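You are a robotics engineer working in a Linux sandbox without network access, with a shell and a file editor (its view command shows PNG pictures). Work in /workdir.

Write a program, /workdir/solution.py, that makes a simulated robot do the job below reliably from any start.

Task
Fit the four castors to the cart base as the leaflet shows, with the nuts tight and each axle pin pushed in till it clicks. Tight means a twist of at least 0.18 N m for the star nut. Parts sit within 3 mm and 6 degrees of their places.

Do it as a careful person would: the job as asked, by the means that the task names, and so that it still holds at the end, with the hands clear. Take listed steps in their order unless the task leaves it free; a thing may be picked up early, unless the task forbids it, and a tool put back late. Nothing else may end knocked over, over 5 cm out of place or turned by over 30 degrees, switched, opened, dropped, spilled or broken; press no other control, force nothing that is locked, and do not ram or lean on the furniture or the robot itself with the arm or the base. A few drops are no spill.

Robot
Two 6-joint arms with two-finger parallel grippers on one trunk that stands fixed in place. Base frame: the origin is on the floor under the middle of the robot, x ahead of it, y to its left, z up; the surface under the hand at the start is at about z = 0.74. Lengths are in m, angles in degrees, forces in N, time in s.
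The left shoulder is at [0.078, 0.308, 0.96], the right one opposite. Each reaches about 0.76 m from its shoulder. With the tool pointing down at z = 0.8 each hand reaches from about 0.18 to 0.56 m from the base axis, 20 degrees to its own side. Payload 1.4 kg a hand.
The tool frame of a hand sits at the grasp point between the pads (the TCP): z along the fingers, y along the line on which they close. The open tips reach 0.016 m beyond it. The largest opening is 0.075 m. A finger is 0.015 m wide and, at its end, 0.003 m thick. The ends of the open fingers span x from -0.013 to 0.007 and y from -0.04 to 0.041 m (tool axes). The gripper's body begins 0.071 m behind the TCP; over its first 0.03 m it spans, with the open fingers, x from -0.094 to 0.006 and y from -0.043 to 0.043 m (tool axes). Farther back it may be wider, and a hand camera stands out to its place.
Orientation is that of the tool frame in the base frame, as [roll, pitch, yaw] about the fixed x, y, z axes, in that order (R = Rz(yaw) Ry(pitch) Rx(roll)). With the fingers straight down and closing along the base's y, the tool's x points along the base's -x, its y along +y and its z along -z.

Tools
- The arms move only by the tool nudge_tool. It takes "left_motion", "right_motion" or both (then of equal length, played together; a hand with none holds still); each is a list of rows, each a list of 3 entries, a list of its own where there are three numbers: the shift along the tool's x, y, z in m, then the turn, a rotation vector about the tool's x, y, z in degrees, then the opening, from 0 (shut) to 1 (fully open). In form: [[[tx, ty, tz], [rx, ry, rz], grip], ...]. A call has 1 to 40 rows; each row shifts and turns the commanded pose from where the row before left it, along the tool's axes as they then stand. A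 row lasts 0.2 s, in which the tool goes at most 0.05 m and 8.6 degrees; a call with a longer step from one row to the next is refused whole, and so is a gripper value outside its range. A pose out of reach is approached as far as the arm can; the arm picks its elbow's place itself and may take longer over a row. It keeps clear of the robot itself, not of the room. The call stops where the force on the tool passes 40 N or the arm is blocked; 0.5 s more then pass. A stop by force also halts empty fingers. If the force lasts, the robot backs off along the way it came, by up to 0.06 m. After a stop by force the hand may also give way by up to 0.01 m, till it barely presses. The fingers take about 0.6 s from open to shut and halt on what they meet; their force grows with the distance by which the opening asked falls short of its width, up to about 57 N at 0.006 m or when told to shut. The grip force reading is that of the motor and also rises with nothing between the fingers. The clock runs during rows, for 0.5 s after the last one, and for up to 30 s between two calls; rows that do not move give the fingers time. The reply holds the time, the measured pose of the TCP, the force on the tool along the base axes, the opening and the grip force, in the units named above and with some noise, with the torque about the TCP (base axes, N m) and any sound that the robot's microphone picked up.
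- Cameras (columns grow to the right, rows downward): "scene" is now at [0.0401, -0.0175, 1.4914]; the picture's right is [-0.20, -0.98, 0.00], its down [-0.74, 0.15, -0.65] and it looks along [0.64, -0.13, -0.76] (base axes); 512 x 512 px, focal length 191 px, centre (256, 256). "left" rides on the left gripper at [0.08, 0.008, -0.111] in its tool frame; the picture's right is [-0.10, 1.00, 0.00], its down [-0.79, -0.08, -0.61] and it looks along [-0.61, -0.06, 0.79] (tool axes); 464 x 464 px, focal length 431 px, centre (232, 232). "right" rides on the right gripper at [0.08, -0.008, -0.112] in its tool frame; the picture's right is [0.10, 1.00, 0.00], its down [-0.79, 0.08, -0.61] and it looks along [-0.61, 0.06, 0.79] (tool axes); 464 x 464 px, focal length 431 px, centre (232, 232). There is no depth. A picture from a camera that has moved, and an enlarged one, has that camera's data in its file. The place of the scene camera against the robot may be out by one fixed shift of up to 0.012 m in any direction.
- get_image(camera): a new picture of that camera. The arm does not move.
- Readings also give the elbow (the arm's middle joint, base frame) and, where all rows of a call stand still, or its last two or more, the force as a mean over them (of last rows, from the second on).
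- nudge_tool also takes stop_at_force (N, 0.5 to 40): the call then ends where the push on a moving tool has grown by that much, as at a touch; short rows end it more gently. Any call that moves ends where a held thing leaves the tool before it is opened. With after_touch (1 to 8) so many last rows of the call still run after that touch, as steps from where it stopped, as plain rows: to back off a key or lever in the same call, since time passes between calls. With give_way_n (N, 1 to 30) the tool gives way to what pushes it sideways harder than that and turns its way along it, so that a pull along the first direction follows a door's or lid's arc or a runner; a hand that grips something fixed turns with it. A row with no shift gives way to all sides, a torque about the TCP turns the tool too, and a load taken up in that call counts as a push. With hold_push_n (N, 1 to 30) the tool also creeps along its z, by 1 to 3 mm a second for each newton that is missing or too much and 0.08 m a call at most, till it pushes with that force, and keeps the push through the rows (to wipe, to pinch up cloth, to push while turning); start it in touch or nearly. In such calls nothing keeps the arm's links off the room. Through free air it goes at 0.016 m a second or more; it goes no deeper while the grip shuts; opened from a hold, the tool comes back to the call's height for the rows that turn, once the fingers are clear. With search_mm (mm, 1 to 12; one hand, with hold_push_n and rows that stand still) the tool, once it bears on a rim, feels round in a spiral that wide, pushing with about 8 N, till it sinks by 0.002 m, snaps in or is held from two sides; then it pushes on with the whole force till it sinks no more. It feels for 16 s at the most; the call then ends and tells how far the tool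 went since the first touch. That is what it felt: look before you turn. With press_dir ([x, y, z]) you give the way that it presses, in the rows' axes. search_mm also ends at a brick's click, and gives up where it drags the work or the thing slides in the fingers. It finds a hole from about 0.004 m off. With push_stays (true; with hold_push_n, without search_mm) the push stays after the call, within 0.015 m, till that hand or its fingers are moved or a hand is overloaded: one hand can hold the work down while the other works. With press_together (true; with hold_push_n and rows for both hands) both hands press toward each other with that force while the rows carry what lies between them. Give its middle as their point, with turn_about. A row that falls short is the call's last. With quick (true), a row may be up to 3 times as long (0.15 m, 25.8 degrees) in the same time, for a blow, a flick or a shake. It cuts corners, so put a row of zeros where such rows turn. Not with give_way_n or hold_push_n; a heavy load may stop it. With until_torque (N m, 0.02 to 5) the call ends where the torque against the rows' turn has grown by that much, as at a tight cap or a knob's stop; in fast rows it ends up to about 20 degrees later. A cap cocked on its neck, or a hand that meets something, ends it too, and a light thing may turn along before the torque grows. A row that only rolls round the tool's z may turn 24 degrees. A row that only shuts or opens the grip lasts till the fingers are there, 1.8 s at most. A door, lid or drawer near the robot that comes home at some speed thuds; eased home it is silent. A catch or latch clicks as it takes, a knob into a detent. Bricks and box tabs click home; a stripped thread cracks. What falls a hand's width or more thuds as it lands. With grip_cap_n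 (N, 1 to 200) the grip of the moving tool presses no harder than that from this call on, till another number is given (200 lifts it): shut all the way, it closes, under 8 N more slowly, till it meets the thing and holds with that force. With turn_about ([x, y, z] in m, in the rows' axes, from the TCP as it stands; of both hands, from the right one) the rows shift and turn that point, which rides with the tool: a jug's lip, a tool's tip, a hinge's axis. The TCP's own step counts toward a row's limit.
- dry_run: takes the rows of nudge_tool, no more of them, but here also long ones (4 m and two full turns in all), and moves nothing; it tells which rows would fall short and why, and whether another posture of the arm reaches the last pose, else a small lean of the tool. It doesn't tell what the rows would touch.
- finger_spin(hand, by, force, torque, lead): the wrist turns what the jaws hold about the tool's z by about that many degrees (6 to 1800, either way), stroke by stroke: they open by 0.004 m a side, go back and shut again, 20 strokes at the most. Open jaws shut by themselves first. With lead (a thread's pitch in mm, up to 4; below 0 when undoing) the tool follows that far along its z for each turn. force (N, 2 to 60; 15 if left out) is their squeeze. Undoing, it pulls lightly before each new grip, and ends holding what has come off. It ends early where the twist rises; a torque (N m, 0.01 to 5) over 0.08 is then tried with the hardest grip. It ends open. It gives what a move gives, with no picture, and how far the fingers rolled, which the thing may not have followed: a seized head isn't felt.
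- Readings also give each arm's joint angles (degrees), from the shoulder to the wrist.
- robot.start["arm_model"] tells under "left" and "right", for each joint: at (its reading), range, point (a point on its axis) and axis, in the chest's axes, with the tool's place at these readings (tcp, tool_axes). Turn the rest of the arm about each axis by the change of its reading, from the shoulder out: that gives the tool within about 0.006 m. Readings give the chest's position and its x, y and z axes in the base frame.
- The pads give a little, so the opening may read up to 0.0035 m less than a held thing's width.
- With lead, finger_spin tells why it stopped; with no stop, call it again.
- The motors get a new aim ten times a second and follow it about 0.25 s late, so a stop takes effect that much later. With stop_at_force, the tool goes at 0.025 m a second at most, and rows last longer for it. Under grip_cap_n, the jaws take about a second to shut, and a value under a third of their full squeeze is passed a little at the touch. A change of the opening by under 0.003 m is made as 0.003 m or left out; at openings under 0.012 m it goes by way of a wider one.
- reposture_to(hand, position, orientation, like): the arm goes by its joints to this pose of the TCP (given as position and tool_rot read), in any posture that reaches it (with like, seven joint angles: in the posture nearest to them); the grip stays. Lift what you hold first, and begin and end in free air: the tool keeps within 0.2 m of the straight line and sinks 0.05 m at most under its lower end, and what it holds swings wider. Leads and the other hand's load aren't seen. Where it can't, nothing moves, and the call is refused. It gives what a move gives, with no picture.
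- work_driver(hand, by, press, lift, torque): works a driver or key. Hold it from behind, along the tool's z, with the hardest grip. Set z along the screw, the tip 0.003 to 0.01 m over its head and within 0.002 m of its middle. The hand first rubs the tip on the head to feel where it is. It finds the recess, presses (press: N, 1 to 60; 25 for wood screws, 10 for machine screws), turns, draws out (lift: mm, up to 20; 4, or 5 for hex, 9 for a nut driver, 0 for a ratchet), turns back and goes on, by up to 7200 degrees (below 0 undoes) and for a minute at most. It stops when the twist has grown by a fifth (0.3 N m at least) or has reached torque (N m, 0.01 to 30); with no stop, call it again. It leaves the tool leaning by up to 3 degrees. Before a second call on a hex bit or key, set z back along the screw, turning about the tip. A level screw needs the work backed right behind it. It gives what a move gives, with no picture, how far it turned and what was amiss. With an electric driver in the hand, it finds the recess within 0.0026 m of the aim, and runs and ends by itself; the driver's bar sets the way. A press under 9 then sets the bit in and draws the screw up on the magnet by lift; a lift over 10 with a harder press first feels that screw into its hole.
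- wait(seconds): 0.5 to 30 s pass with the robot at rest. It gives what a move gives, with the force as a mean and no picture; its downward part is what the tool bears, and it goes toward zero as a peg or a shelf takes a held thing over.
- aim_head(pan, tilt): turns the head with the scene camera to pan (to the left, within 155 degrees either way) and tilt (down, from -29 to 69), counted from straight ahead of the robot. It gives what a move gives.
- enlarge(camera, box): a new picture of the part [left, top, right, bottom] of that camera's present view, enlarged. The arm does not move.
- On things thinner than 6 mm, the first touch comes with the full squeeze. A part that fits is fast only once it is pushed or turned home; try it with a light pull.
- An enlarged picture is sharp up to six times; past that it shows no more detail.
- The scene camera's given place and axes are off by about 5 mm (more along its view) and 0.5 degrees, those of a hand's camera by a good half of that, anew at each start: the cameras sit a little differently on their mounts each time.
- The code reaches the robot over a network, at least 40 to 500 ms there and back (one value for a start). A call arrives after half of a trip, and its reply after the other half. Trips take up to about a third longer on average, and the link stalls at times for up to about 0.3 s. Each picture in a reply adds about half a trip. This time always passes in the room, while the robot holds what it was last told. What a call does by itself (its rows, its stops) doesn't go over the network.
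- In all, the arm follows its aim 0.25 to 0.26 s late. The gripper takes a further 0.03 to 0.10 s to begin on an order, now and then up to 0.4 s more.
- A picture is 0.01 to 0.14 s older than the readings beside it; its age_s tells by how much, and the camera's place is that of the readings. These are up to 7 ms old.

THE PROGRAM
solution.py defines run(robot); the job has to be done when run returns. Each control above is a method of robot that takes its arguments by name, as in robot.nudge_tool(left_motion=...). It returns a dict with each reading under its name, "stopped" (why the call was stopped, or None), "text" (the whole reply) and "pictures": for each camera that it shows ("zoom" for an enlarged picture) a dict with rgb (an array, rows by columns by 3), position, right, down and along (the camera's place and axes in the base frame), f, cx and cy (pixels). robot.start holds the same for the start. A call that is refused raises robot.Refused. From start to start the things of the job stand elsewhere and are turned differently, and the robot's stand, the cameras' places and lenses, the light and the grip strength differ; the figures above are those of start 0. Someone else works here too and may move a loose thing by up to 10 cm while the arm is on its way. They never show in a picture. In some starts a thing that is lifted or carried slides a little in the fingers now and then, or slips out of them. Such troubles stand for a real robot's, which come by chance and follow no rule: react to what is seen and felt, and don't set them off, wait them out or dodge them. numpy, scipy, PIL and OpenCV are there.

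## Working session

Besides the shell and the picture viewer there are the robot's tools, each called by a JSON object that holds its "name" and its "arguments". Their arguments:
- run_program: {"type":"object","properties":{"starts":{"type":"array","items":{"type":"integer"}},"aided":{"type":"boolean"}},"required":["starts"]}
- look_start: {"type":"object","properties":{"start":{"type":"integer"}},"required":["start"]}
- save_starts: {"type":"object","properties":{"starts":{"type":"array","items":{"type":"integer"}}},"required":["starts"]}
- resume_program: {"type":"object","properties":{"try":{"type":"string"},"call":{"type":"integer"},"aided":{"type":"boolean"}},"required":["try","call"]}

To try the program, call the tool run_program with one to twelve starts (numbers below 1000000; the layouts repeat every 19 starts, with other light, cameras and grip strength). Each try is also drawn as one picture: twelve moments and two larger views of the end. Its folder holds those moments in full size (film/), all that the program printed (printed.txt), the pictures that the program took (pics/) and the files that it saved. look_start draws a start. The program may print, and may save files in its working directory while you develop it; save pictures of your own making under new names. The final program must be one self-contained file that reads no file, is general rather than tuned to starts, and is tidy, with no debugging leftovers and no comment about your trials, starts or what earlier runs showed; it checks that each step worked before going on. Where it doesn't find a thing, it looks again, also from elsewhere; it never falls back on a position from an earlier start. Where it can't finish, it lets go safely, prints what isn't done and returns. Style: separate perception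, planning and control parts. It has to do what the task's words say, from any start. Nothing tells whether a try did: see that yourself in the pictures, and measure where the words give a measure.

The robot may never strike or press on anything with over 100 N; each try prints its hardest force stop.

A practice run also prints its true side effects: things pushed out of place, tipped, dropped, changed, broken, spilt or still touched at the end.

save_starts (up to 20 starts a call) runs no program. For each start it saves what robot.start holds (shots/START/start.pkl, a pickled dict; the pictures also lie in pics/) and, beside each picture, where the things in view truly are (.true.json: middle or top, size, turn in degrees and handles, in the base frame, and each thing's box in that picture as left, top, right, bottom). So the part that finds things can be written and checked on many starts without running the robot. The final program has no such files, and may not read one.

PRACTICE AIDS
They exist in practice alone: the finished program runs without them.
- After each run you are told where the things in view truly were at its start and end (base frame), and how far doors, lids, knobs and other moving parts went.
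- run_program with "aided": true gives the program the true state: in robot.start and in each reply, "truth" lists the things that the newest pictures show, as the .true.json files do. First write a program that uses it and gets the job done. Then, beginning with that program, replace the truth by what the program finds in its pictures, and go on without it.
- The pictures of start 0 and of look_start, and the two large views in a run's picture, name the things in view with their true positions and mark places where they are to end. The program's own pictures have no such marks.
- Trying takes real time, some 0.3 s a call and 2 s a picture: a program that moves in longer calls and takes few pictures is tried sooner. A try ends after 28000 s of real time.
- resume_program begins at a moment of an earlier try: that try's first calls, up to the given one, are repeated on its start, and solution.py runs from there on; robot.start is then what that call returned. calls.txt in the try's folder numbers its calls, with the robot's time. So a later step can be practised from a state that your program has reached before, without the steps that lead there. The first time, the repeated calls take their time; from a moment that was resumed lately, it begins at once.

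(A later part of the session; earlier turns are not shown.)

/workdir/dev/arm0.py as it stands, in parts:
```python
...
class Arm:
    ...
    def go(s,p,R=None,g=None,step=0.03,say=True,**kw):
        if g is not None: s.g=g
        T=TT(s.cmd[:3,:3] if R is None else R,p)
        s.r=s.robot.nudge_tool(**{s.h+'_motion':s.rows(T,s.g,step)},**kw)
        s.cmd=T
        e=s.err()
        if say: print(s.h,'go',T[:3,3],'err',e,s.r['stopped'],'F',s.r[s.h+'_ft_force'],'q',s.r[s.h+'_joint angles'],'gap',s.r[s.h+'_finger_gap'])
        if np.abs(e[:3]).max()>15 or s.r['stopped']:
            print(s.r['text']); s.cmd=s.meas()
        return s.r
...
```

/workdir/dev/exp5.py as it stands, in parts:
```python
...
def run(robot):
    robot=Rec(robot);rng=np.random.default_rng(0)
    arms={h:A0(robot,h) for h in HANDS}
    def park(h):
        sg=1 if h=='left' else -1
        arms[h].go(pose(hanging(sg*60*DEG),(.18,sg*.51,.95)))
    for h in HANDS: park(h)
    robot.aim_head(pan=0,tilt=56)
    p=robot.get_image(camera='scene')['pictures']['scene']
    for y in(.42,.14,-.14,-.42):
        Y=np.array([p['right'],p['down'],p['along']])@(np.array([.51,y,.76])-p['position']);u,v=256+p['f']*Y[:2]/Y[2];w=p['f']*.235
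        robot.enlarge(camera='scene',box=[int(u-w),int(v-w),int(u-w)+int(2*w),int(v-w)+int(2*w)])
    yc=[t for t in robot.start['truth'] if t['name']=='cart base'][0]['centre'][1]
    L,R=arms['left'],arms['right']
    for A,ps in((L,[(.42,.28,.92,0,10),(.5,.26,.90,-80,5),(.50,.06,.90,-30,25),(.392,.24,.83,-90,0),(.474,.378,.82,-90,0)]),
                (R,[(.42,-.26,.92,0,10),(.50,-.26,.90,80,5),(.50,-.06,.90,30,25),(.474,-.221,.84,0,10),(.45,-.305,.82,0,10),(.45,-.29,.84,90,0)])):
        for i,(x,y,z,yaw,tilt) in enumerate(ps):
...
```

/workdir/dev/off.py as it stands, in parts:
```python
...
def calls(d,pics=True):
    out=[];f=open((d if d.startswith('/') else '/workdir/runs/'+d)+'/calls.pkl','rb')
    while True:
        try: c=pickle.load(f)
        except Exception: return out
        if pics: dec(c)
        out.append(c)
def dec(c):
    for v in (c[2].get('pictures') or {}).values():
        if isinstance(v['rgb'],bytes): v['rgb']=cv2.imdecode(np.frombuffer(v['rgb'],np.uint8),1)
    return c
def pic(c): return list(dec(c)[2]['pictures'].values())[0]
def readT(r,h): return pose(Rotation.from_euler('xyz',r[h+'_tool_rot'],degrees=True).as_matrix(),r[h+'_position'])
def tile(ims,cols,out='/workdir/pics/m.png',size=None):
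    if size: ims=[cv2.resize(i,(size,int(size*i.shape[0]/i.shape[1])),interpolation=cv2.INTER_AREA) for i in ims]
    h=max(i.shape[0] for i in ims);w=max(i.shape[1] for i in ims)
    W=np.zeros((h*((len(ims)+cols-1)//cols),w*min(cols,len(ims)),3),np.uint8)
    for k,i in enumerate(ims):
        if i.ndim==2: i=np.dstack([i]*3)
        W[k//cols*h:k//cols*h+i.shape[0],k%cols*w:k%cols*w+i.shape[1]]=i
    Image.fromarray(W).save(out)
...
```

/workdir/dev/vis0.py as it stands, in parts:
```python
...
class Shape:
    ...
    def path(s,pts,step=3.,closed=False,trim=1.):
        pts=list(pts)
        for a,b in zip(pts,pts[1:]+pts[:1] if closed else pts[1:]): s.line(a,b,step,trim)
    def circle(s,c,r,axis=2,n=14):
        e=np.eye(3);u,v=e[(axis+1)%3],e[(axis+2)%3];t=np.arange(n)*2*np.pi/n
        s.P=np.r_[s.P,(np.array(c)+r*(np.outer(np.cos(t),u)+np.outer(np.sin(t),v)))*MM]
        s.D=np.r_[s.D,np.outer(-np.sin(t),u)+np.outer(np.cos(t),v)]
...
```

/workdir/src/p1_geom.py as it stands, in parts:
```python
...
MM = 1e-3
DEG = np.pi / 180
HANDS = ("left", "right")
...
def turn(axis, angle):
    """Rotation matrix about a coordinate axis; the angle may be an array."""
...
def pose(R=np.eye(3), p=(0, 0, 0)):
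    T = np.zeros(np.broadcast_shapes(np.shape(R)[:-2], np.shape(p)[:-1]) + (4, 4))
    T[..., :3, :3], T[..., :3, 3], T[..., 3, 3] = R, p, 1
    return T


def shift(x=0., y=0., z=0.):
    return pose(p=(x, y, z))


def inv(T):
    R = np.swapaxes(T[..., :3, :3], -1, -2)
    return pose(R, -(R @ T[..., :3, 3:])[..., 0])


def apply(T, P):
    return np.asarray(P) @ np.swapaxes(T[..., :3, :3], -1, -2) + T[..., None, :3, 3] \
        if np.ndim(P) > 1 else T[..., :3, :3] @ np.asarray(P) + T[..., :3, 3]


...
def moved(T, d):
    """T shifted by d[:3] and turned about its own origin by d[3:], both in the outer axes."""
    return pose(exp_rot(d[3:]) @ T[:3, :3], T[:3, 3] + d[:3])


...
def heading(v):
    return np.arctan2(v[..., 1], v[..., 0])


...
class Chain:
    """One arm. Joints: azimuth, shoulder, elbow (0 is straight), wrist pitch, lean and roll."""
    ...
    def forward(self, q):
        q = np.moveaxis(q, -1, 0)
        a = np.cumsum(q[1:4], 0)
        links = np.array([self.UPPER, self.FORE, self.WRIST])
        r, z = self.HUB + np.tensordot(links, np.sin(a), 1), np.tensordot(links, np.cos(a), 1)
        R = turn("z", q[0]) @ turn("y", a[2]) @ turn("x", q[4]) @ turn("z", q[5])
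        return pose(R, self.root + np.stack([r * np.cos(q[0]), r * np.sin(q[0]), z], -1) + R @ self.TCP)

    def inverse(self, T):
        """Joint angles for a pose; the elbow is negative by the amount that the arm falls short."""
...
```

```bash
cd /workdir/src; cat > p2_shapes.py <<'E'


# ---------------------------------------------------------------- models of the kit (drawn in mm)

ANY, DARK, RED, BLUE = range(4)   # how a surface stands out from what lies behind it


def block(xs, ys, zs):
    return np.array([(x, y, z) for x in xs for y in ys for z in zs], float)


def lathe(profile, axis=2, centre=(0, 0, 0), sides=24):
    """Corners of a turned body; the profile lists (radius, place along the axis)."""
    a = np.arange(sides) * 2 * np.pi / sides
    rings = [np.c_[r * np.cos(a), r * np.sin(a), np.full(sides, h)] for r, h in profile]
    return np.roll(np.concatenate(rings), axis + 1, 1) + centre


class Solid:
    def __init__(self, corners):
        self.hull = ConvexHull(np.asarray(corners, float) * MM)
        self.corners = self.hull.points[self.hull.vertices]
        self.planes = np.unique(self.hull.equations.round(7), axis=0)
        self.centre = (self.corners.min(0) + self.corners.max(0)) / 2
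        self.radius = np.linalg.norm(self.corners - self.centre, axis=1).max()

    def depth(self, P):
        return -(P @ self.planes[:, :3].T + self.planes[:, 3]).max(1)

    def hides(self, eye, P, margin):
        """Which sight lines from the eye to the points P pass through the solid, grown by the margin."""
        a = self.planes[:, :3] @ eye + self.planes[:, 3] - margin
        b = P @ self.planes[:, :3].T + self.planes[:, 3] - margin
        t = a / np.where(a == b, 1e-12, a - b)
        enter = np.where(a > 0, np.where(b >= 0, 2, t), 0).max(1)
        return enter < np.where((a <= 0) & (b > 0), t, 1).min(1)


class Shape:
    """Convex solids, with points on their edges: place, direction, both face normals, tone, crease weight."""

    def __init__(self):
        self.solids, self.rows, self.owner = [], [], []

    def solid(self, corners, tone=ANY, step=2.5, crease=.5):
        solid = Solid(corners)
        hull, due = solid.hull, .5
        for i, face in enumerate(hull.simplices if tone is not None else []):
            for k, j in enumerate(hull.neighbors[i]):
                n, m = hull.equations[i, :3], hull.equations[j, :3]
                if j < i or n @ m > .99999:
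                    continue
                a, b = hull.points[np.delete(face, k)]
                length = np.linalg.norm(b - a)
                count, due = divmod(due + length / (step * MM), 1)
                for s in (np.arange(count) + .5) / max(count, 1):
                    self.rows.append(np.r_[a + s * (b - a), (b - a) / length, n, m, tone, crease * (n @ m < .8)])
                    self.owner.append(len(self.solids))
        self.solids.append(solid)
        return self

    def ring(self, centre, radius, axis, facing=1, count=12, weight=1.):
        """The rim of a hole or of a patch of colour on a flat face."""
        normal = np.eye(3)[axis] * facing
        for spoke in lathe([(1, 0)], axis, sides=count):
            self.rows.append(np.r_[(centre + radius * spoke) * MM, np.cross(normal, spoke), normal, normal, ANY, weight])
            self.owner.append(-1)
        return self

    def done(self, keep=None):
        rows, owner = np.reshape(self.rows, (-1, 14)), np.array(self.owner)
        for i, solid in enumerate(self.solids):
            free = (owner == i) | (owner < 0) | (solid.depth(rows[:, :3]) < -.05 * MM)
            rows, owner = rows[free], owner[free]
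        self.rows = rows[keep(rows[:, :3] / MM)] if keep else rows
        corners = np.concatenate([s.corners for s in self.solids])
        self.corners = corners[ConvexHull(corners).vertices]
        self.centre = (corners.min(0) + corners.max(0)) / 2
        self.radius = np.linalg.norm(corners - self.centre, axis=1).max()
        return self

    def outline(self, eye):
        """Edge points that face the eye: place, direction, inward direction, tone and weight."""
        P, D, n, m = self.rows[:, :12].reshape(-1, 4, 3).transpose(1, 0, 2)
        front, other = ((eye - P) * n).sum(1) > 0, ((eye - P) * m).sum(1) > 0
        rim = front != other
        weight = np.where(rim, 1, front * self.rows[:, 13])
        rows = np.c_[P, D, -n - m, self.rows[:, 12] * rim, weight][weight > 0]
        for solid in self.solids:
            rows = rows[~solid.hides(eye, rows[:, :3], -.15 * MM)]
        return rows


BOARD_HALF, BOARD_THICK = np.array([.175, .44]), .009
BASE_HALF, BASE_TOP = np.array([.102, .152]), .025
STUD, PEG = (78, 67), (78, 127)
STUD_HEIGHT, PEG_HEIGHT = 24, 12
FORK_HOLES, AXLE = (-35, 25), np.array([25, 0, 35])


def board_shape():
    x, y = BOARD_HALF / MM
    return (Shape().solid(block((-x, x), (-y, y), (-9, -1)), step=10, crease=0)
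            .solid(block((4 - x, x - 4), (4 - y, y - 4), (-.9, 0)), step=10, crease=1)
            .done(lambda P: (P[:, 2] < -8) | (P[:, 2] > -.1) | (P[:, 2] < -.95)))


def base_shape():
    (x, y), top = BASE_HALF / MM, BASE_TOP / MM
    shape = Shape().solid(np.r_[block((-x, x), (-y, y), (0, top - 1.5)),
                                block((1.5 - x, x - 1.5), (1.5 - y, y - 1.5), (top,))], step=6, crease=0)
    for sx in (1, -1):
        for sy in (1, -1):
            for (px, py), h in ((STUD, STUD_HEIGHT), (PEG, PEG_HEIGHT)):
                shape.solid(lathe([(3, top), (3, top + h - 2), (2, top + h)], 2, (sx * px, sy * py, 0), 16), step=2, crease=0)
    return shape.done()


def pad_shape():
    shape = Shape().solid(block((-52, 52), (-25, 25), (0, 8)), DARK, 3, .3)
    for x in (-30, 30):
        shape.ring((x, 0, 8), 4, 2)
    return shape.done()


def fork_shape():
    shape = Shape().solid(block((-52, 52), (-18, 18), (0, 4)))
    cheek = [(2, 4), (2, 7), (15.3, 42), (18.5, 44), (31.5, 44), (34.7, 42), (48, 7), (48, 4)]
    for side in (1, -1):
        shape.solid([(x, side * y, z) for x, z in cheek for y in (11, 14)], step=3)
        shape.ring(AXLE + (0, 12.5 * side + 1.5, 0), 3.5, 1, 1, 8)
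    shape.ring(AXLE + (0, 11, 0), 3.5, 1, -1, 8)
    shape.solid(lathe([(8.5, -14), (8, -16), (6, -17.5)], 1, AXLE, 16), DARK, crease=0)
    for x in (10.3, 39.6):
        shape.solid(block((x - 1.5, x + 1.5), (-11, 11), (4, 10.3)), None)
    for x in FORK_HOLES:
        shape.ring((x, 0, 4), 3.8, 2)
    return shape.done()


def nut_shape():
    shape = Shape().solid(lathe([(11.9, 6), (11.9, 16)]), DARK, 1.5, .3).solid(lathe([(8, 0), (8, 6)]), DARK, 2, 0)
    for lobe in lathe([(9.5, 0)], sides=6):
        shape.solid(lathe([(4.5, 6), (4.5, 16)], 2, lobe, 12), DARK, 1.5, .3)
    return shape.ring((0, 0, 16), 3.2, 2, 1, 10).ring((0, 0, 0), 3.2, 2, -1, 10).done()


def wheel_shape():
    shape = Shape().solid(lathe([(25, -10), (27, -8), (27, 8), (25, 10)], 1, sides=40), BLUE, 3, 0)
    for side in (1, -1):
        shape.ring((0, 10 * side, 0), 19, 1, side, 36).ring((0, 10 * side, 0), 3.5, 1, side, 10)
    return shape.done()


def pin_shape():
    return (Shape().solid(lathe([(7, -14), (7, 0)], 0), RED, 1.5, 0)
            .solid(lathe([(3, 0), (3, 24), (1.8, 28)], 0, sides=16), step=2, crease=0).done())


def cradle_shape():
    return Shape().solid(block((-22, 22), (-14, 14), (0, 8)), None).done()


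def rest_shape():
    return (Shape().solid(block((-14, -8), (-9, 9), (0, 7)), None)
            .solid(block((11, 23), (-7, 7), (0, 11)), None)
            .solid(block((11, 23), (4, 7), (11, 15)), None).solid(block((11, 23), (-7, -4), (11, 15)), None).done())


FINGER = np.array([   # z, x of the straight edge, x of the flared edge, inner face, outer face
    (16, 5.6, -3.5, .3, 2.4), (14.2, 6.6, -5.5, .3, 2.8), (-7, 6.6, -25.8, .6, 7.0),
    (-32, 6.6, -49, 2, 15.9), (-71, 6.6, -94, 3, 30)])


def finger_shape(side):
    shape = Shape()
    for rows in (FINGER[:3], FINGER[2:]):
        corners = [(x, side * y, z) for z, front, back, inner, outer in rows
                   for x, y in ((front, inner), (front, outer), (back, inner), (back, inner + 2))]
        shape.solid(corners, DARK, 1.5, 0)
    return shape.done(lambda P: P[:, 2] > -30)


SHAPES = dict(board=board_shape(), base=base_shape(), pad=pad_shape(), fork=fork_shape(), nut=nut_shape(),
              wheel=wheel_shape(), pin=pin_shape(), cradle=cradle_shape(), rest=rest_shape())
E
cat > p3_vision.py <<'E'


# ---------------------------------------------------------------- perception: what is believed

class Belief:
    """One Gaussian over the small corrections of every frame and joint."""

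    def __init__(self):
        self.x, self.P = np.zeros(0), np.zeros((0, 0))

    def claim(self, count):
        self.x, self.P = np.pad(self.x, (0, count)), np.pad(self.P, (0, count))
        return np.arange(len(self.x) - count, len(self.x))

    def reset(self, index, sigma):
        self.x[index] = self.P[index] = self.P[:, index] = 0
        self.loosen(index, sigma)

    def loosen(self, index, sigma):
        self.P[index, index] += np.square(sigma)


def spread(shift_mm, turn_deg):
    return np.r_[np.ones(3) * shift_mm * MM, np.ones(3) * turn_deg * DEG]


class Frame:
    """A pose that rides on a parent, known up to a correction in the belief; with a shape, a thing."""

    def __init__(self, belief, kind=None, shape=None):
        self.belief, self.index = belief, belief.claim(6)
        self.kind, self.shape = kind, shape or SHAPES.get(kind)
        self.parent, self.anchor = None, np.eye(4)
        self.lost, self.site = False, None

    def put(self, T, parent, sigma):
        self.parent, self.anchor, self.lost = parent, inv(parent.T) @ T if parent else T, False
        self.belief.reset(self.index, sigma)
        return self

    def loosen(self, sigma):
        self.belief.loosen(self.index, sigma)

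    @property
    def local(self):
        return moved(self.anchor, self.belief.x[self.index])

    @property
    def T(self):
        return self.parent.T @ self.local if self.parent else self.local

    @property
    def middle(self):
        return apply(self.T, self.shape.centre)

    def twists(self):
        """How the frame moves, as speed at the origin and spin, with each number of the belief."""
        S = self.parent.twists() if self.parent else np.zeros((6, len(self.belief.x)))
        R = self.parent.T[:3, :3] if self.parent else np.eye(3)
        S[:, self.index] = np.block([[R, np.cross(self.T[:3, 3], R.T).T], [0 * R, R]])
        return S


class Tool:
    """Where a gripper truly is: the read joint angles plus fixed offsets and a part that wanders with posture."""
    OFFSET = np.array([1.5, 2, 2, 3, 3, 3]) * DEG
    WANDER = np.array([.2, .3, .3, .5, .4, .4]) * DEG

    def __init__(self, belief, chain, T):
        self.belief, self.chain, self.q = belief, chain, chain.inverse(T)
        self.fixed, self.wandering = belief.claim(6), belief.claim(6)
        belief.reset(self.fixed, self.OFFSET)
        belief.reset(self.wandering, self.WANDER)
        self.seen_at, self.cache = self.q, (None, None)

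    @property
    def offset(self):
        return self.belief.x[self.fixed] + self.belief.x[self.wandering]

    @property
    def T(self):
        q = self.q + self.offset
        if self.cache[0] != q.tobytes():
            self.cache = q.tobytes(), self.chain.forward(q)
        return self.cache[1]

    def twists(self):
        J = self.chain.jacobian(self.q + self.offset)
        J[:3] += np.cross(self.T[:3, 3], J[3:].T).T
        S = np.zeros((6, len(self.belief.x)))
        S[:, self.fixed] = S[:, self.wandering] = J
        return S

    def drift(self):
        """Forgets the wandering part by as much as the posture has changed since the last picture."""
        kept = np.exp(-np.linalg.norm(self.q - self.seen_at) / 1.5 - .02)
        self.belief.x[self.wandering] *= kept
        self.belief.P[self.wandering] *= kept
        self.belief.P[:, self.wandering] *= kept
        self.belief.loosen(self.wandering, self.WANDER * np.sqrt(1 - kept ** 2))
        self.seen_at = self.q


# ---------------------------------------------------------------- perception: pictures

def camera_pose(picture):
    axes = np.array([picture["right"], picture["down"], picture["along"]]).T
    return pose(Rotation.from_matrix(axes).as_matrix(), picture["position"])


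class View:
    """A picture with its camera: projects edges and finds them again in the pixels."""
    OPPONENT = np.array([[1 / 3, 1 / 3, 1 / 3], [2.5, -2.5, 0], [-.75, -.75, 1.5]], np.float32).T
    TONES = np.array([[0, 0, 0], [-1, .6, .67], [0, .5, 0], [0, -.4, 1.3]], np.float32)
    BORDER = 96

    def __init__(self, picture, camera, last_row=None):
        self.camera, self.f = camera, picture["f"]
        self.centre = np.array([picture["cx"], picture["cy"]])
        self.rgb = cv2.GaussianBlur(picture["rgb"].astype(np.float32), (0, 0), .7)
        self.limit = np.array([self.rgb.shape[1], last_row or self.rgb.shape[0]])
        self.slopes, self.maps = None, {}

    def pixels(self, P, T=None):
        Y = apply(inv(self.camera.T if T is None else T), P)
        return self.f * Y[..., :2] / np.maximum(Y[..., 2:], .01) + self.centre

    def inside(self, uv, margin=3):
        return ((uv > margin) & (uv < self.limit - margin)).all(-1)

    def on_plane(self, uv, z):
        T = self.camera.T
        ray = T[:3, :3] @ np.r_[(uv - self.centre) / self.f, 1]
        return T[:3, 3] + ray * (z - T[2, 3]) / ray[2]

    def edges(self, shape, T, blockers=(), clip=True):
        """Visible edge points of a shape: place, pixel, inward normal in the picture, tone, weight."""
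        C = self.camera.T
        rows = shape.outline(apply(inv(T), C[:3, 3]))
        P = apply(T, rows[:, :3])
        uv = self.pixels(P, C)
        seen = self.inside(uv) if clip else np.ones(len(P), bool)
        for other, into, margin in blockers:
            eye, Q = apply(into, C[:3, 3]), apply(into, P)
            rays = (Q - eye) / np.linalg.norm(Q - eye, axis=1)[:, None]
            for solid in other.solids:
                near = seen & (np.linalg.norm(np.cross(rays, solid.centre - eye), axis=1) < solid.radius + margin)
                if near.any():
                    seen[near] = ~solid.hides(eye, Q[near], margin)
        rows, P, uv = rows[seen], P[seen], uv[seen]
        along, inward = (self.pixels(P + 1e-4 * rows[:, k:k + 3] @ T[:3, :3].T, C) - uv for k in (3, 6))
        normal = along[:, ::-1] * (-1, 1) / (np.linalg.norm(along, axis=1)[:, None] + 1e-12)
        normal *= np.where((normal * inward).sum(1) < 0, -1, 1)[:, None]
        return np.c_[P, uv, normal, rows[:, 9:]]

    def contrast(self, step, tone):
        """Strength of a step in log colour, for the tone that is expected on its inner side."""
        step = step @ self.OPPONENT
        return np.where(tone == ANY, np.linalg.norm(step, axis=-1), (step * self.TONES[tone]).sum(-1))

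    def match(self, edges, reach):
        """For each edge point, the distance along its normal to the likeliest edge, and how clear that is."""
        uv, normal = edges[:, None, 3:5], edges[:, None, 5:7]
        s = np.arange(-reach - 1, reach + 1.1, .5)
        profile = 0
        for aside in (-1.5, 0, 1.5):
            at = (uv + s[:, None] * normal + aside * normal[..., ::-1] * (1, -1) - .5).astype(np.float32)
            profile = profile + cv2.remap(self.rgb, at[..., 0], at[..., 1], cv2.INTER_LINEAR,
                                          borderMode=cv2.BORDER_REPLICATE) / 3
        step = profile[:, 2:] - profile[:, :-2]
        slope = np.linalg.norm(step, axis=2)
        strength = self.contrast(step / (profile[:, 1:-1] + 12), edges[:, 7:8].astype(int))[:, 1:-1].clip(0)
        peak = (slope[:, 1:-1] >= slope[:, :-2]) & (slope[:, 1:-1] > slope[:, 2:])
        merit = peak * strength / (strength + .06) * np.exp(-.5 * (s[2:-2] / reach) ** 2)
        i, k = np.arange(len(edges)), merit.argmax(1)
        a, b, c = slope[i, k], slope[i, k + 1], slope[i, k + 2]
        found = merit[i, k] > 0
        clear = ((strength[i, k] - .012) / (strength[i, k] + .04)).clip(0)
        return found * (s[k + 2] + .25 * (a - c) / np.minimum(a - 2 * b + c, -1e-9)), found * clear

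    def response(self, tone, sector):
        """Half-size map of how well an edge of this tone and direction fits at each pixel."""
        key = tone, sector % (8 if tone == ANY else 16)
        if key not in self.maps:
            if self.slopes is None:
                half = np.log(cv2.resize(self.rgb, None, fx=.5, fy=.5, interpolation=cv2.INTER_AREA) + 12)
                self.slopes = cv2.Sobel(half, -1, 1, 0) / 8, cv2.Sobel(half, -1, 0, 1) / 8
            (dx, dy), c, s = self.slopes, np.float32(np.cos(sector * np.pi / 8)), np.float32(np.sin(sector * np.pi / 8))
            fit = (self.contrast(dx * c + dy * s, tone) - np.abs(self.contrast(dy * c - dx * s, tone))).clip(0)
            fit = cv2.GaussianBlur(cv2.dilate(fit / (fit + .05), np.ones((3, 3))), (0, 0), 1)
            fit[self.limit[1] // 2:] = .25
            self.maps[key] = np.pad(fit, self.BORDER, constant_values=.25)
        return self.maps[key]

    def slide(self, edges, span, count=80):
        """Best shift in pixels, within the span, of a set of edge points, and its score."""
        span = min(int(span / 2) + 1, self.BORDER // 2)
        cells = (edges[:, 3:5] / 2).astype(int) + self.BORDER - span
        usable = ((cells >= 0) & (cells < self.limit // 2 + 2 * (self.BORDER - span))).all(1)
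        weight = np.cumsum(edges[:, 8] * usable)
        if usable.sum() < max(8, len(edges) / 2):
            return 0., np.zeros(2)
        sectors = np.round(heading(edges[:, 5:7]) * 8 / np.pi).astype(int)
        total = 0
        for i in np.searchsorted(weight, (np.arange(count) + .5) / count * weight[-1]):
            u, v = cells[i]
            total = total + self.response(int(edges[i, 7]), sectors[i])[v:v + 2 * span + 1, u:u + 2 * span + 1]
        v, u = np.unravel_index(total.argmax(), total.shape)
        return total[v, u] / count, 2. * (np.array([u, v]) - span)


class Fit:
    """Corrects the belief until the edges of the given things lie on those of one picture."""
    NOISE = 1.2

    def __init__(self, view, things, blockers):
        self.view, self.things, self.blockers = view, things, blockers
        self.belief = view.camera.belief
        self.prior = self.belief.x.copy()
        self.scores, self.counts, self.information = {}, {}, None

    def edges(self, things=None):
        """The visible edge points of each thing."""
        view, eye = self.view, self.view.camera.T[:3, 3]
        poses = {b: b.T for b in self.blockers + self.things}
        rays = {b: apply(T, b.shape.centre) - eye for b, T in poses.items()}
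        cones = {b: (r / np.linalg.norm(r), np.arcsin(min(1, b.shape.radius / np.linalg.norm(r)))) for b, r in rays.items()}

        def overlap(a, b):
            return np.arccos(np.clip(a[0] @ b[0], -1, 1)) < a[1] + b[1]

        field = view.camera.T[:3, :3] @ np.r_[(view.limit / 2 - view.centre) / view.f, 1]
        field = field / np.linalg.norm(field), np.arctan(np.linalg.norm(view.limit) / 2 / view.f)
        found = {}
        for thing in things or self.things:
            if overlap(cones[thing], field):
                others = [(b.shape, inv(poses[b]), (.8 if b.kind == "finger" else -.3) * MM) for b in self.blockers
                          if b is not thing and overlap(cones[b], cones[thing])]
                edges = view.edges(thing.shape, poses[thing], others)
                if len(edges) > 3:
                    found[thing] = edges
        return found

    def jacobian(self, found):
        """Change of each edge point's pixel along its normal with each number of the belief."""
        C, camera = self.view.camera.T, self.view.camera.twists()
        blocks = []
        for thing, edges in found.items():
            Y, n = apply(inv(C), edges[:, :3]), edges[:, 5:7]
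            g = (self.view.f / Y[:, 2:] * np.c_[n, -(n * Y[:, :2]).sum(1) / Y[:, 2]]) @ C[:3, :3].T
            blocks.append(np.c_[g, np.cross(edges[:, :3], g)] @ (thing.twists() - camera))
        return np.concatenate(blocks)

    def solve(self, J, distance, weight, scale):
        used = np.flatnonzero(np.abs(J).max(0) > 1e-6)
        J, P = J[:, used], self.belief.P
        target = distance + J @ (self.belief.x - self.prior)[used]
        error = distance
        for _ in range(3):
            w = weight / (1 + (error / scale) ** 2) ** 2 / self.NOISE ** 2
            H = J.T @ (J * w[:, None])
            A = np.eye(len(used)) + H @ P[np.ix_(used, used)]
            change = P[:, used] @ np.linalg.solve(A, J.T @ (w * target))
            error = target - J @ change[used]
        self.belief.x[:] = self.prior + change
        self.information = used, A, H
        return error

    def doubt(self, found):
        """Typical uncertainty, in pixels, of where these edges lie."""
        J = self.jacobian(found)
        return np.sqrt(((J @ self.belief.P) * J).sum(1).mean())

    def jump(self, found, span):
        """Slides and rolls the given edges over the picture as one, and starts from where they fit best."""
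        edges = np.concatenate(list(found.values()))
        offset = edges[:, 3:5] - edges[:, 3:5].mean(0)
        grid = np.arange(-2, 3) if span > 24 else np.arange(-1, 2)
        trials = []
        for roll in grid * 1.5 * DEG:
            for zoom in grid * .02:
                move = zoom * offset + roll * offset[:, ::-1] * (-1, 1)
                trial = edges.copy()
                trial[:, 3:5] += move
                score, slid = self.view.slide(trial, span, 150)
                trials.append((score, move + slid))
        move = max(trials, key=lambda t: t[0])[1]
        self.solve(self.jacobian(found), (move * edges[:, 5:7]).sum(1), edges[:, 8], 1e3)

    def refine(self, reaches=(7, 5, 4, 3, 2, 2)):
        for reach in reaches:
            found = self.edges()
            if not found:
                return
            edges = np.concatenate(list(found.values()))
            distance, clear = self.view.match(edges, reach)
            error = self.solve(self.jacobian(found), distance, clear * edges[:, 8], .35 * reach + .2)
        hits = clear * np.exp(-.5 * (error / .8) ** 2)
        ends = np.cumsum([len(e) for e in found.values()])[:-1]
        self.counts = {t: e[:, 8].sum() for t, e in found.items()}
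        self.scores = {t: np.average(h, weights=found[t][:, 8]) for t, h in zip(found, np.split(hits, ends))}

    def keep(self):
        if self.information:
            (used, A, H), P = self.information, self.belief.P
            P -= P[:, used] @ np.linalg.solve(A, H) @ P[used]
            P[:] = (P + P.T) / 2

    def undo(self):
        self.belief.x[:] = self.prior
        self.information = None
E
cat >> /workdir/dev/off.py <<'E'
def draw(view,found,sc=1,gain=1.):
    im=cv2.resize(np.clip(view.rgb*gain,0,255).astype(np.uint8),None,fx=sc,fy=sc,interpolation=cv2.INTER_CUBIC)
    for e in (found.values() if isinstance(found,dict) else found):
        for u,v,w in np.c_[e[:,3:5]*sc,e[:,8]]:
            if 0<=u<im.shape[1] and 0<=v<im.shape[0]: im[max(0,int(v)-1):int(v)+1,int(u)]=(255,0,255) if w==1 else (0,255,255)
    return im
E
cd /workdir; cat > /tmp/a.py <<'E'
import sys;sys.path.insert(0,'/workdir/dev')
import time;t=time.time()
from off import *
print(time.time()-t,{k:len(s.rows) for k,s in SHAPES.items()})
C=calls('008_start12',False)
print([t['name'] for t in C[5][2]['truth']]);print(C[5][2]['truth'][0]); print(C[10][2]['truth'][:1])
E
python3 /tmp/a.py
```

```text
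0.3745076656341553 {'board': 737, 'base': 1803, 'pad': 240, 'fork': 489, 'nut': 463, 'wheel': 598, 'pin': 524, 'cradle': 0, 'rest': 0}
['cart base', 'bumper pad', 'castor fork', 'castor wheel', 'bumper pad', 'castor fork', 'castor wheel', 'bumper pad', 'castor fork', 'castor wheel', 'bumper pad', 'castor fork', 'castor wheel', 'star nut', 'axle pin', 'star nut']
{'name': 'cart base', 'centre': [0.542, -0.05, 0.773], 'size': [0.304, 0.204, 0.049], 'yaw': 95.0, 'tilt': 0, 'foot_top_z': [0.749, 0.798]}
[{'name': 'cart base', 'centre': [0.542, -0.05, 0.773], 'size': [0.304, 0.204, 0.049], 'yaw': 95.0, 'tilt': 0, 'foot_top_z': [0.749, 0.798]}]
```

```bash
cd /workdir/src; python3 - <<'E'
s=open('p3_vision.py').read()
a=s.index('    def slide(');b=s.index('class Fit:')
s=s[:a]+'''    def slide(self, edges, span, count=80, peaks=1):
        """The best shifts in pixels, within the span, of a set of edge points, each with its score."""
        span = min(int(span / 2) + 1, self.BORDER * 2 // 3)
        cells = (edges[:, 3:5] / 2).astype(int) + self.BORDER - span
        usable = ((cells >= 0) & (cells < self.limit // 2 + 2 * (self.BORDER - span))).all(1)
        if usable.sum() < max(8, len(edges) / 2):
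            return [(0., np.zeros(2))]
        weight = np.cumsum(edges[:, 8] * usable)
        picked = np.searchsorted(weight, (np.arange(count) + .5) / count * weight[-1])
        sectors = np.round(heading(edges[picked, 5:7]) * 8 / np.pi)
        total = np.zeros((2 * span + 1, 2 * span + 1), np.float32)
        for u, v, tone, sector in np.c_[cells[picked], edges[picked, 7], sectors].astype(int).tolist():
            total += self.response(tone, sector)[v:v + 2 * span + 1, u:u + 2 * span + 1]
        best = []
        for _ in range(peaks):
            _, top, _, at = cv2.minMaxLoc(total)
            best.append((top / count, 2. * (np.array(at) - span)))
            cv2.circle(total, at, 12, 0, -1)
        return best


'''+s[b:]
s=s.replace("score, slid = self.view.slide(trial, span, 150)","score, slid = self.view.slide(trial, span, 150)[0]")
open('p3_vision.py','w').write(s)
E
cat > p4_world.py <<'E'


# ---------------------------------------------------------------- perception: the workplace

TABLE_Z = .74
PARTS = ("pad", "fork", "wheel", "pin", "nut")
RESTS = dict(   # the ways a thing can lie: its turn from upright, the period and the step of its heading
    board=[(np.eye(3), 180, 3)],
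    base=[(np.eye(3), 180, 4)],
    pad=[(np.eye(3), 180, 7.5)],
    fork=[(np.eye(3), 360, 7.5)],
    wheel=[(np.eye(3), 180, 12)],
    pin=[(np.eye(3), 360, 15)],
    nut=[(np.eye(3), 60, 15), (turn("x", 53 * DEG), 360, 30)])
CLEAR = dict(board=.25, base=.3, pad=.35, fork=.3, wheel=.35, pin=.35, nut=.35, finger=.3)   # least score of a true fit


class Trouble(Exception):
    """A step that did not work."""


class World:
    """Finds the kit with the head camera and keeps track of it with the hand cameras."""

    def __init__(self, robot, chains):
        self.robot, self.belief = robot, Belief()
        self.board, self.base = Frame(self.belief, "board"), Frame(self.belief, "base")
        self.parts = [Frame(self.belief, kind) for kind in PARTS for _ in range(4)]
        self.holders, self.head = [], None
        for thing in [self.board, self.base] + self.parts:
            thing.lost = True
        self.tools, self.cameras, self.fingers = {}, {}, {}
        for hand, chain in chains.items():
            read = read_pose(robot.start, hand)
            tool = self.tools[hand] = Tool(self.belief, chain, read)
            mount = inv(read) @ camera_pose(robot.start["pictures"][hand])
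            self.cameras[hand] = Frame(self.belief).put(tool.T @ mount, tool, spread(2, .3))
            self.fingers[hand] = [Frame(self.belief, "finger", finger_shape(side)).put(tool.T, tool, spread(.1, 0))
                                  for side in (1, -1)]

    def known(self):
        return [t for t in [self.board, self.base] + self.parts if not t.lost]

    def held(self, hand):
        return next((t for t in self.parts if t.parent is self.tools[hand] and not t.lost), None)

    def standing(self):
        return [t for t in self.known() if not isinstance(t.parent, Tool)]

    def support(self, point, margin=0.):
        """Height of the table, board or base under a point, with these grown by the margin."""
        if self.board.lost:
            return TABLE_Z
        for thing, half, top in ((self.base, BASE_HALF, BASE_TOP), (self.board, BOARD_HALF, 0)):
            if not thing.lost and (np.abs(apply(inv(thing.T), point)[:2]) < half + margin).all():
                return thing.T[2, 3] + top
        return self.board.T[2, 3] - BOARD_THICK

    def lying(self, kind, R, point, floor=None):
        """The pose of a thing with these axes whose middle is over the point and which touches what is under it."""
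        shape = SHAPES[kind]
        floor = self.support(point) if floor is None else floor
        return pose(R, np.r_[point[:2] - (R @ shape.centre)[:2], floor - (shape.corners @ R[2]).min()])

    def lay(self, thing, T, mm=3., deg=5.):
        """Believes that a loose thing lies at T; it is level and at its height unless something may prop it up."""
        middle = apply(T, thing.shape.centre)
        if thing is self.board:
            return thing.put(T, None, spread((20, 20, 1), (.05, .05, 2)))
        on_edge = thing.kind in ("nut", "pin") and self.support(middle, .015) != self.support(middle, -.015)
        propped = on_edge or thing.kind == "pin" or thing.kind == "nut" and abs(T[2, 2]) < .95
        height, tilt = (3, 6) if propped else (.3, .3)
        return thing.put(T, self.board, spread((mm, mm, height), (tilt, tilt, deg)))

    def search(self, view, kind, centres, span, rests=None, lift=0.):
        """Likely poses of a thing within the span of the given points, each with its score."""
        shape, found = SHAPES[kind], []
        for centre in centres:
            floor = self.support(centre) + lift
            reach = span * view.f / np.linalg.norm(centre - view.camera.T[:3, 3])
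            for R in rests or [turn("z", a * DEG) @ R for R, period, step in RESTS[kind] for a in np.arange(0, period, step)]:
                T = self.lying(kind, R, centre, floor)
                middle = apply(T, shape.centre)
                for score, slid in view.slide(view.edges(shape, T, clip=False), reach, 60, 2):
                    found.append((score, view, R, view.pixels(middle) + slid, middle[2], floor - lift))
        found.sort(key=lambda f: -f[0])
        poses = []
        for score, view, R, uv, z, floor in found[:120]:
            floor_there = self.support(view.on_plane(uv, z))
            point = view.on_plane(uv, z + floor_there - floor)
            poses.append((score, view, self.lying(kind, R, point, floor_there + lift)))
        return poses

    def try_pose(self, view, thing, T, blockers):
        """The score and the refined pose of a thing assumed to lie near T; the belief about it is spent."""
        fit = Fit(view, [self.lay(thing, T)], blockers)
        if thing.kind not in PARTS and fit.edges():
            fit.jump(fit.edges(), 12)
        fit.refine((6, 4, 3, 2))
        score, T = fit.scores.get(thing, 0) * min(1, fit.counts.get(thing, 0) / 20), thing.T
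        fit.undo()
        thing.lost = True
        return score, T

    def adopt(self, things, guesses, blockers=(), tries=3):
        """Gives lost things of one kind the best of the guessed poses that hold up and aren't taken."""
        shape = things[0].shape
        apart = 1.2 * np.sort(np.ptp(shape.corners, axis=0))[1] / 2

        def same(A, B):
            return np.linalg.norm(apply(A, shape.centre) - apply(B, shape.centre)) < apart

        taken = [t.T for t in self.standing() if t.kind == things[0].kind]
        blockers, tried = self.standing() + list(blockers), []
        for _, view, T in sorted(guesses, key=lambda g: -g[0]):
            if len(tried) < (len(things) + 2) * tries and not any(same(T, U) for U in taken) \
                    and sum(same(T, U) for _, U in tried) < tries:
                tried.append(self.try_pose(view, things[0], T, blockers))
        waiting = list(things)
        for score, T in sorted(tried, key=lambda t: -t[0]):
            if waiting and score > CLEAR[waiting[0].kind] + .05 and not any(same(T, U) for U in taken):
                self.lay(waiting.pop(0), T)
                taken.append(T)
        self.tried = tried

    def confirm(self, view, things, blockers, hunt=False):
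        """Fits things to a picture, leaving out those that are not where they were thought to be."""
        scores = {}
        for _ in range(2):
            fit = Fit(view, things, blockers)
            found = fit.edges()
            if found and (hunt or fit.doubt(found) > 2):
                fit.jump(found, 12 + 3 * fit.doubt(found))
            fit.refine()
            scores.update({t: s for t, s in fit.scores.items() if fit.counts[t] > 12})
            amiss = [t for t in fit.scores if fit.scores[t] < CLEAR[t.kind]]
            if not amiss:
                break
            things = [t for t in fit.scores if t not in amiss]
            fit.undo()
        fit.keep()
        return scores

    def zoom(self, point, half):
        """An enlarged head-camera picture of the surroundings of a point."""
        u, v = self.wide.pixels(point)
        w = int(half * self.wide.f / np.linalg.norm(point - self.head.T[:3, 3]))
        u, v = (int(np.clip(c, w, n - w)) for c, n in zip((u, v), self.wide.limit))
        return View(self.robot.enlarge(camera="scene", box=[u - w, v - w, u + w, v + w])["pictures"]["zoom"], self.head)

    def grid(self, xs, ys):
        return [apply(self.board.T, (x, y, 0)) for x in xs for y in ys]

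    def find_board(self):
        picture = self.robot.get_image(camera="scene")["pictures"]["scene"]
        self.head = Frame(self.belief).put(camera_pose(picture), None, spread(8, .5))
        self.wide = View(picture, self.head)
        view = self.zoom(np.array([.5, 0, TABLE_Z]), .6)
        centres = [np.array([x, y, TABLE_Z]) for x in np.arange(.42, .63, .04) for y in np.arange(-.2, .21, .08)]
        headings = [turn("z", a * DEG) for a in np.arange(-12, 12.1, 2)]
        self.adopt([self.board], self.search(view, "board", centres, .05, headings))
        if self.board.lost:
            raise Trouble("the kit's board is not in sight")
        self.confirm(view, [self.board], [])

    def survey(self):
        """Checks every thing with the head camera and looks for those that are lost."""
        first = self.board.lost
        if first:
            self.find_board()
        for _ in range(2):
            if self.base.lost:
                view = self.zoom(self.board.middle, .36)
                self.adopt([self.base], self.search(view, "base", self.grid((-.1, -.03, .04), (-.08, 0, .08)), .05))
            middles = self.grid([-.005], (.42, .14, -.14, -.42))
            views, scores = [self.zoom(middle, .23) for middle in middles], {}
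            for view in views:
                for thing, score in self.confirm(view, self.standing(), self.standing() + self.holders).items():
                    scores[thing] = max(score, scores.get(thing, 0))
            for thing, score in scores.items():
                thing.lost = thing is not self.board and thing.site is None and score < CLEAR[thing.kind]
            if not self.base.lost:
                break
        for kind in PARTS:
            lost = [t for t in self.parts if t.kind == kind and t.lost]
            guesses = []
            for view, middle in zip(views, middles) if lost else []:
                centres = [middle + (x, y, 0) for x in (-.16, -.04, .08, .2) for y in (-.07, .07)]
                guesses += self.search(view, kind, centres, .08, lift=.007 * (first and kind == "pin"))
            if lost:
                self.adopt(lost, guesses)
                DEBUG(kind, [round(t[0], 2) for t in self.tried])
        for view in views:
            self.confirm(view, self.standing(), self.standing() + self.holders)
        if first:
            self.add_holders()

    def add_holders(self):
        """Wheels come in cradles and pins on rests, which stay where they are."""
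        for part in self.parts:
            if part.kind in ("wheel", "pin") and not part.lost:
                T = pose(turn("z", heading(part.T[:3, 0])), np.r_[part.T[:2, 3], self.board.T[2, 3]])
                self.holders.append(Frame(self.belief, "cradle" if part.kind == "wheel" else "rest").put(T, part, 0))
                if part.kind == "pin":
                    part.put(T @ shift(z=.014), self.board, spread((3, 3, .3), (1, 1, 4)))

    def hand_view(self, hand, gap):
        picture = self.robot.get_image(camera=hand)["pictures"][hand]
        tool, camera = self.tools[hand], self.cameras[hand]
        tool.q = tool.chain.inverse(camera_pose(picture) @ inv(camera.anchor))
        tool.drift()
        for finger, side in zip(self.fingers[hand], (1, -1)):
            finger.anchor = shift(y=side * gap / 2)
        return View(picture, camera, 365)

    def look(self, hand, gap):
        """Updates the belief from a hand-camera picture; gives the score of each thing in sight."""
        view = self.view = self.hand_view(hand, gap)
        held, things = self.held(hand), self.standing()
        blockers = things + self.holders + self.fingers[hand] + [held] * bool(held)
        if not held:
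            self.confirm(view, self.fingers[hand], self.fingers[hand])
        for thing in things[1:]:
            thing.loosen(spread((.1, .1, 0), (0, 0, .05)))
        scores = self.confirm(view, things, blockers)
        return scores


def read_pose(reply, hand):
    return pose(Rotation.from_euler("xyz", reply[hand + "_tool_rot"], degrees=True).as_matrix(), reply[hand + "_position"])
E
cat >> /workdir/dev/off.py <<'E'
def DEBUG(*a): print(*a)
NAMES={'cart base':'base','bumper pad':'pad','castor fork':'fork','castor wheel':'wheel','axle pin':'pin','star nut':'nut'}
def versus(W,truth,kinds=None):
    out=[]
    for t in truth:
        k=NAMES.get(t['name'])
        c=[p for p in W.known() if p.kind==k]
        if not c or kinds and k not in kinds: continue
        p=min(c,key=lambda p:np.linalg.norm(p.middle-t['centre']));out.append((k,(p.middle-t['centre'])*1e3,np.arccos(np.clip(p.T[2,2],-1,1))/DEG,t['tilt']))
    return out
class Fake:
    def __init__(s,C): s.C=C;s.start=dec(C[0])[2];s.queue=[]
    def get_image(s,camera): return dec(s.queue.pop(0))[2]
    def enlarge(s,camera,box):
        if box[2]-box[0]>150:
            p=dict(pic(s.C[4]));l,t,r,b=box;k=512/(r-l)
            p.update(rgb=cv2.resize(p['rgb'][t:b,l:r],(512,512),interpolation=cv2.INTER_CUBIC),f=p['f']*k,cx=(p['cx']-l)*k,cy=(p['cy']-t)*k)
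            return {'pictures':{'zoom':p}}
        s.n=getattr(s,'n',-1)+1;return dec(s.C[5+s.n%4])[2]
E
cd /workdir; cat > /tmp/a.py <<'E'
import sys;sys.path.insert(0,'/workdir/dev')
from off import *
np.set_printoptions(precision=1)
st=int(sys.argv[1])
C=calls(f'008_start{st}',False);R=Fake(C);R.queue=[C[4]]
W=World(R,{h:Chain(R.start,h) for h in HANDS})
t=time.time()
z=W.zoom
def zoom(point,half):
    if half>.3:
        u,v=W.wide.pixels(point);w=int(half*W.wide.f/np.linalg.norm(point-W.head.T[:3,3]));u,v=int(u),int(v)
        p=dict(pic(C[4]));k=256/w;l,t=u-w,v-w
        p.update(rgb=cv2.resize(p['rgb'][t:t+2*w,l:l+2*w],(512,512),interpolation=cv2.INTER_CUBIC),f=p['f']*k,cx=(p['cx']-l)*k,cy=(p['cy']-t)*k)
        return View(p,W.head)
    return z(point,half)
W.zoom=zoom
W.survey();print('time',time.time()-t,W.board.T[:3,3]*1e3,W.belief.x[W.head.index]*1e3)
T=[t for c in C[4:9] for t in c[2]['truth']];T=list({tuple(t['centre']):t for t in T}.values())
for v in versus(W,T): print(v[0],v[1],'%.0f'%v[2],v[3],end=' | ')
ims=[]
for c in C[5:9]:
    v=View(pic(c),W.head);ims.append(draw(v,Fit(v,W.standing(),W.standing()).edges(),1,1.4))
for i,c in enumerate(C[:46]):
    if c[0]=='get_image' and c[1]['camera']!='scene':
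        h=c[1]['camera'];R.queue=[c];t=time.time();sc=W.look(h,C[i-1][2][h+'_finger_gap'])
        print('\n',i,h,'%.1fs'%(time.time()-t),' '.join('%s %.2f'%(k.kind,s) for k,s in sc.items()),W.tools[h].offset/DEG,W.belief.x[W.cameras[h].index][:3]*1e3,end='')
        if i in(10,14,24,28,40,42,32,26): ims.append(draw(W.view,Fit(W.view,W.standing()+W.fingers[h],W.standing()+W.fingers[h]+W.holders).edges(),1,1.3))
print()
for v in versus(W,T): print(v[0],v[1],'%.0f'%v[2],v[3],end=' | ')
tile(ims,4,size=400)
E
python3 /tmp/a.py 12
```

```text
pad [np.float64(0.82), np.float64(0.82), np.float64(0.81), np.float64(0.81), np.float64(0.82), np.float64(0.73), np.float64(0.73), np.float64(0.82), np.float64(0.81), np.float64(0.82), np.float64(0.82), np.float64(0.16), np.float64(0.25), np.float64(0.34), np.float64(0.18), np.float64(0.37), np.float64(0.32), np.float64(0.23)]
fork [np.float64(0.64), np.float64(0.7), np.float64(0.66), np.float64(0.63), np.float64(0.67), np.float64(0.63), np.float64(0.68), np.float64(0.63), np.float64(0.53), np.float64(0.61), np.float64(0.6), np.float64(0.7), np.float64(0.27), np.float64(0.37), np.float64(0.2), np.float64(0.21), np.float64(0.25), np.float64(0.26)]
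wheel [np.float64(0.73), np.float64(0.74), np.float64(0.74), np.float64(0.75), np.float64(0.74), np.float64(0.7), np.float64(0.68), np.float64(0.74), np.float64(0.69), np.float64(0.69), np.float64(0.41), np.float64(0.66), np.float64(0.23), np.float64(0.25), np.float64(0.23), np.float64(0.25), np.float64(0.24), np.float64(0.24)]
pin [np.float64(0.74), np.float64(0.6), np.float64(0.77), np.float64(0.51), np.float64(0.76), np.float64(0.55), np.float64(0.72), np.float64(0.74), np.float64(0.54), np.float64(0.6), np.float64(0.51), np.float64(0.47), np.float64(0.34), np.float64(0.32), np.float64(0.37), np.float64(0.3), np.float64(0.31), np.float64(0.25)]
nut [np.float64(0.74), np.float64(0.74), np.float64(0.75), np.float64(0.69), np.float64(0.7), np.float64(0.67), np.float64(0.42), np.float64(0.7), np.float64(0.41), np.float64(0.45), np.float64(0.65), np.float64(0.39), np.float64(0.4), np.float64(0.39), np.float64(0.4), np.float64(0.4), np.float64(0.28), np.float64(0.26)]
time 6.826346158981323 [534.  -34.3 749. ] [ 0.9  0.8  2.6 -1.  -3.3  2.2]
base [20.7 -3.   1.1] 1 0 | pad [17.3 -2.1  0. ] 0 0 | fork [17.9 -2.6  0. ] 0 90 | wheel [20.1 -5.6 -0. ] 0 90 | pad [18.4 -1.6 -0.1] 0 0 | fork [18.9 -2.2 -0.1] 0 90 | wheel [20.8 -5.2  0. ] 0 90 | pad [19.1 -1.3 -0. ] 0 0 | fork [19.5 -1.9 -0.1] 0 90 | wheel [21.7 -5.2 -0. ] 0 90 | pad [19.8 -0.9 -0. ] 0 0 | fork [20.6 -1.5 -0.1] 0 90 | wheel [22.7 -5.  -0. ] 0 90 | nut [21.1 -7.2  0. ] 0 0 | pin [21.7 -7.5 -0. ] 0 90 | nut [114.1  23.8   6. ] 0 53 | 
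 10 left 0.3s board 0.48 base 0.74 pad 0.62 pad 0.39 pad 0.48 fork 0.54 fork 0.50 fork 0.44 fork 0.48 [-0.3  0.5 -2.3  2.6 -1.9  1.4] [-0.7 -2.3 -0.7]
 12 left 0.3s board 0.53 base 0.40 fork 0.44 fork 0.52 fork 0.53 fork 0.46 [ 0.7 -0.4 -0.1  1.4 -2.4  2.1] [ 1.9 -0.6 -3.4]
 14 left 0.3s board 0.46 base 0.47 wheel 0.62 pin 0.56 [ 0.2  0.  -0.   1.6 -2.3  1.7] [ 3.2 -0.1 -6.3]
 16 left 0.2s board 0.45 base 0.48 wheel 0.65 wheel 0.67 pin 0.53 nut 0.56 [ 0.3  0.1 -0.   1.6 -2.3  1.8] [ 3.2 -0.1 -6.3]
 18 left 0.2s board 0.46 base 0.49 wheel 0.68 wheel 0.68 pin 0.48 nut 0.57 [ 0.3  0.1 -0.1  1.7 -2.3  1.7] [ 3.2  0.  -6.3]
 20 left 0.2s board 0.45 base 0.48 wheel 0.63 pin 0.62 [ 0.2  0.1 -0.1  1.7 -2.3  1.7] [ 3.2 -0.  -6.2]
 22 left 0.2s board 0.72 fork 0.56 fork 0.45 [ 0.1 -0.1  0.3  1.1 -2.3  1.6] [ 3.2 -0.1 -6.3]
 24 left 0.2s pad 0.59 pad 0.64 pad 0.61 fork 0.32 fork 0.53 fork 0.50 [ 0.2 -0.1  0.   1.1 -2.1  1.7] [ 3.2 -0.2 -6.3]
 28 right 0.6s board 0.44 base 0.21 wheel 0.64 wheel 0.65 wheel 0.60 wheel 0.72 pin 0.69 pin 0.67 pin 0.65 nut 0.64 nut 0.61 nut 0.59 nut 0.29 [ 1.9 -0.7  0.6 -0.8  3.2  0.9] [-3.   1.7  3.2]
 30 right 0.5s board 0.58 base 0.46 wheel 0.59 wheel 0.63 wheel 0.61 wheel 0.59 pin 0.42 pin 0.73 pin 0.63 pin 0.48 nut 0.22 [ 1.7 -0.7  0.7 -1.2  3.3  0.9] [-3.   1.5  3.5]
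 32 right 0.2s board 0.49 base 0.64 fork 0.42 fork 0.53 [ 2.   0.1  0.1 -1.   3.7  0.2] [-2.9  1.6  3.7]
 34 right 0.2s board 0.45 base 0.62 fork 0.60 fork 0.54 [ 2.1  0.3 -0.3 -0.7  3.8  0.4] [-2.9  1.8  3.8]
 36 right 0.2s board 0.48 base 0.64 fork 0.65 fork 0.56 [ 2.1  0.3 -0.4 -0.5  3.9  0.5] [-2.9  1.9  4. ]
 38 right 0.1s board 0.45 base 0.64 fork 0.69 fork 0.48 [ 2.1  0.4 -0.5 -0.4  3.9  0.5] [-2.8  1.9  4.1]
 40 right 0.5s board 0.44 base 0.21 wheel 0.59 wheel 0.62 wheel 0.60 pin 0.54 pin 0.61 pin 0.60 nut 0.30 [ 2.   0.1 -0.4 -0.2  3.5  0.7] [-2.8  1.9  4.1]
 42 right 0.5s board 0.49 wheel 0.54 pin 0.58 pin 0.58 pin 0.46 pin 0.57 nut 0.47 nut 0.55 nut 0.50 nut 0.18 [ 1.9  0.2 -0.5  0.1  3.2  0.6] [-2.8  1.9  4.1]
 44 right 0.4s board 0.67 wheel 0.58 wheel 0.50 pin 0.62 pin 0.56 pin 0.59 nut 0.58 nut 0.30 [ 1.8 -0.  -0.2 -0.7  3.3  0.4] [-2.9  2.   4.1]
base [-0.3  6.2  1. ] 1 0 | pad [-6.9  5.5 -0.4] 0 0 | fork [-4.5  5.6 -0.5] 0 90 | wheel [ 1.9  2.5 -0.6] 0 90 | pad [-5.7  6.9 -0.5] 0 0 | fork [-4.3  6.7 -0.3] 0 90 | wheel [ 2.6  3.6 -0.6] 0 90 | pad [-5.5  8.1 -0.3] 0 0 | fork [-3.5  7.4 -0.5] 0 90 | wheel [ 3.4  4.5 -0.9] 0 90 | pad [-4.6  9.4 -0.5] 0 0 | fork [-2.9  8.9 -0.4] 0 90 | wheel [ 4.3  5.2 -0.9] 0 90 | nut [ 4.4  1.  -0.5] 0 0 | pin [ 3.   1.3 -0.5] 0 90 | nut [97.4 32.   5.5] 0 53 | 
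```

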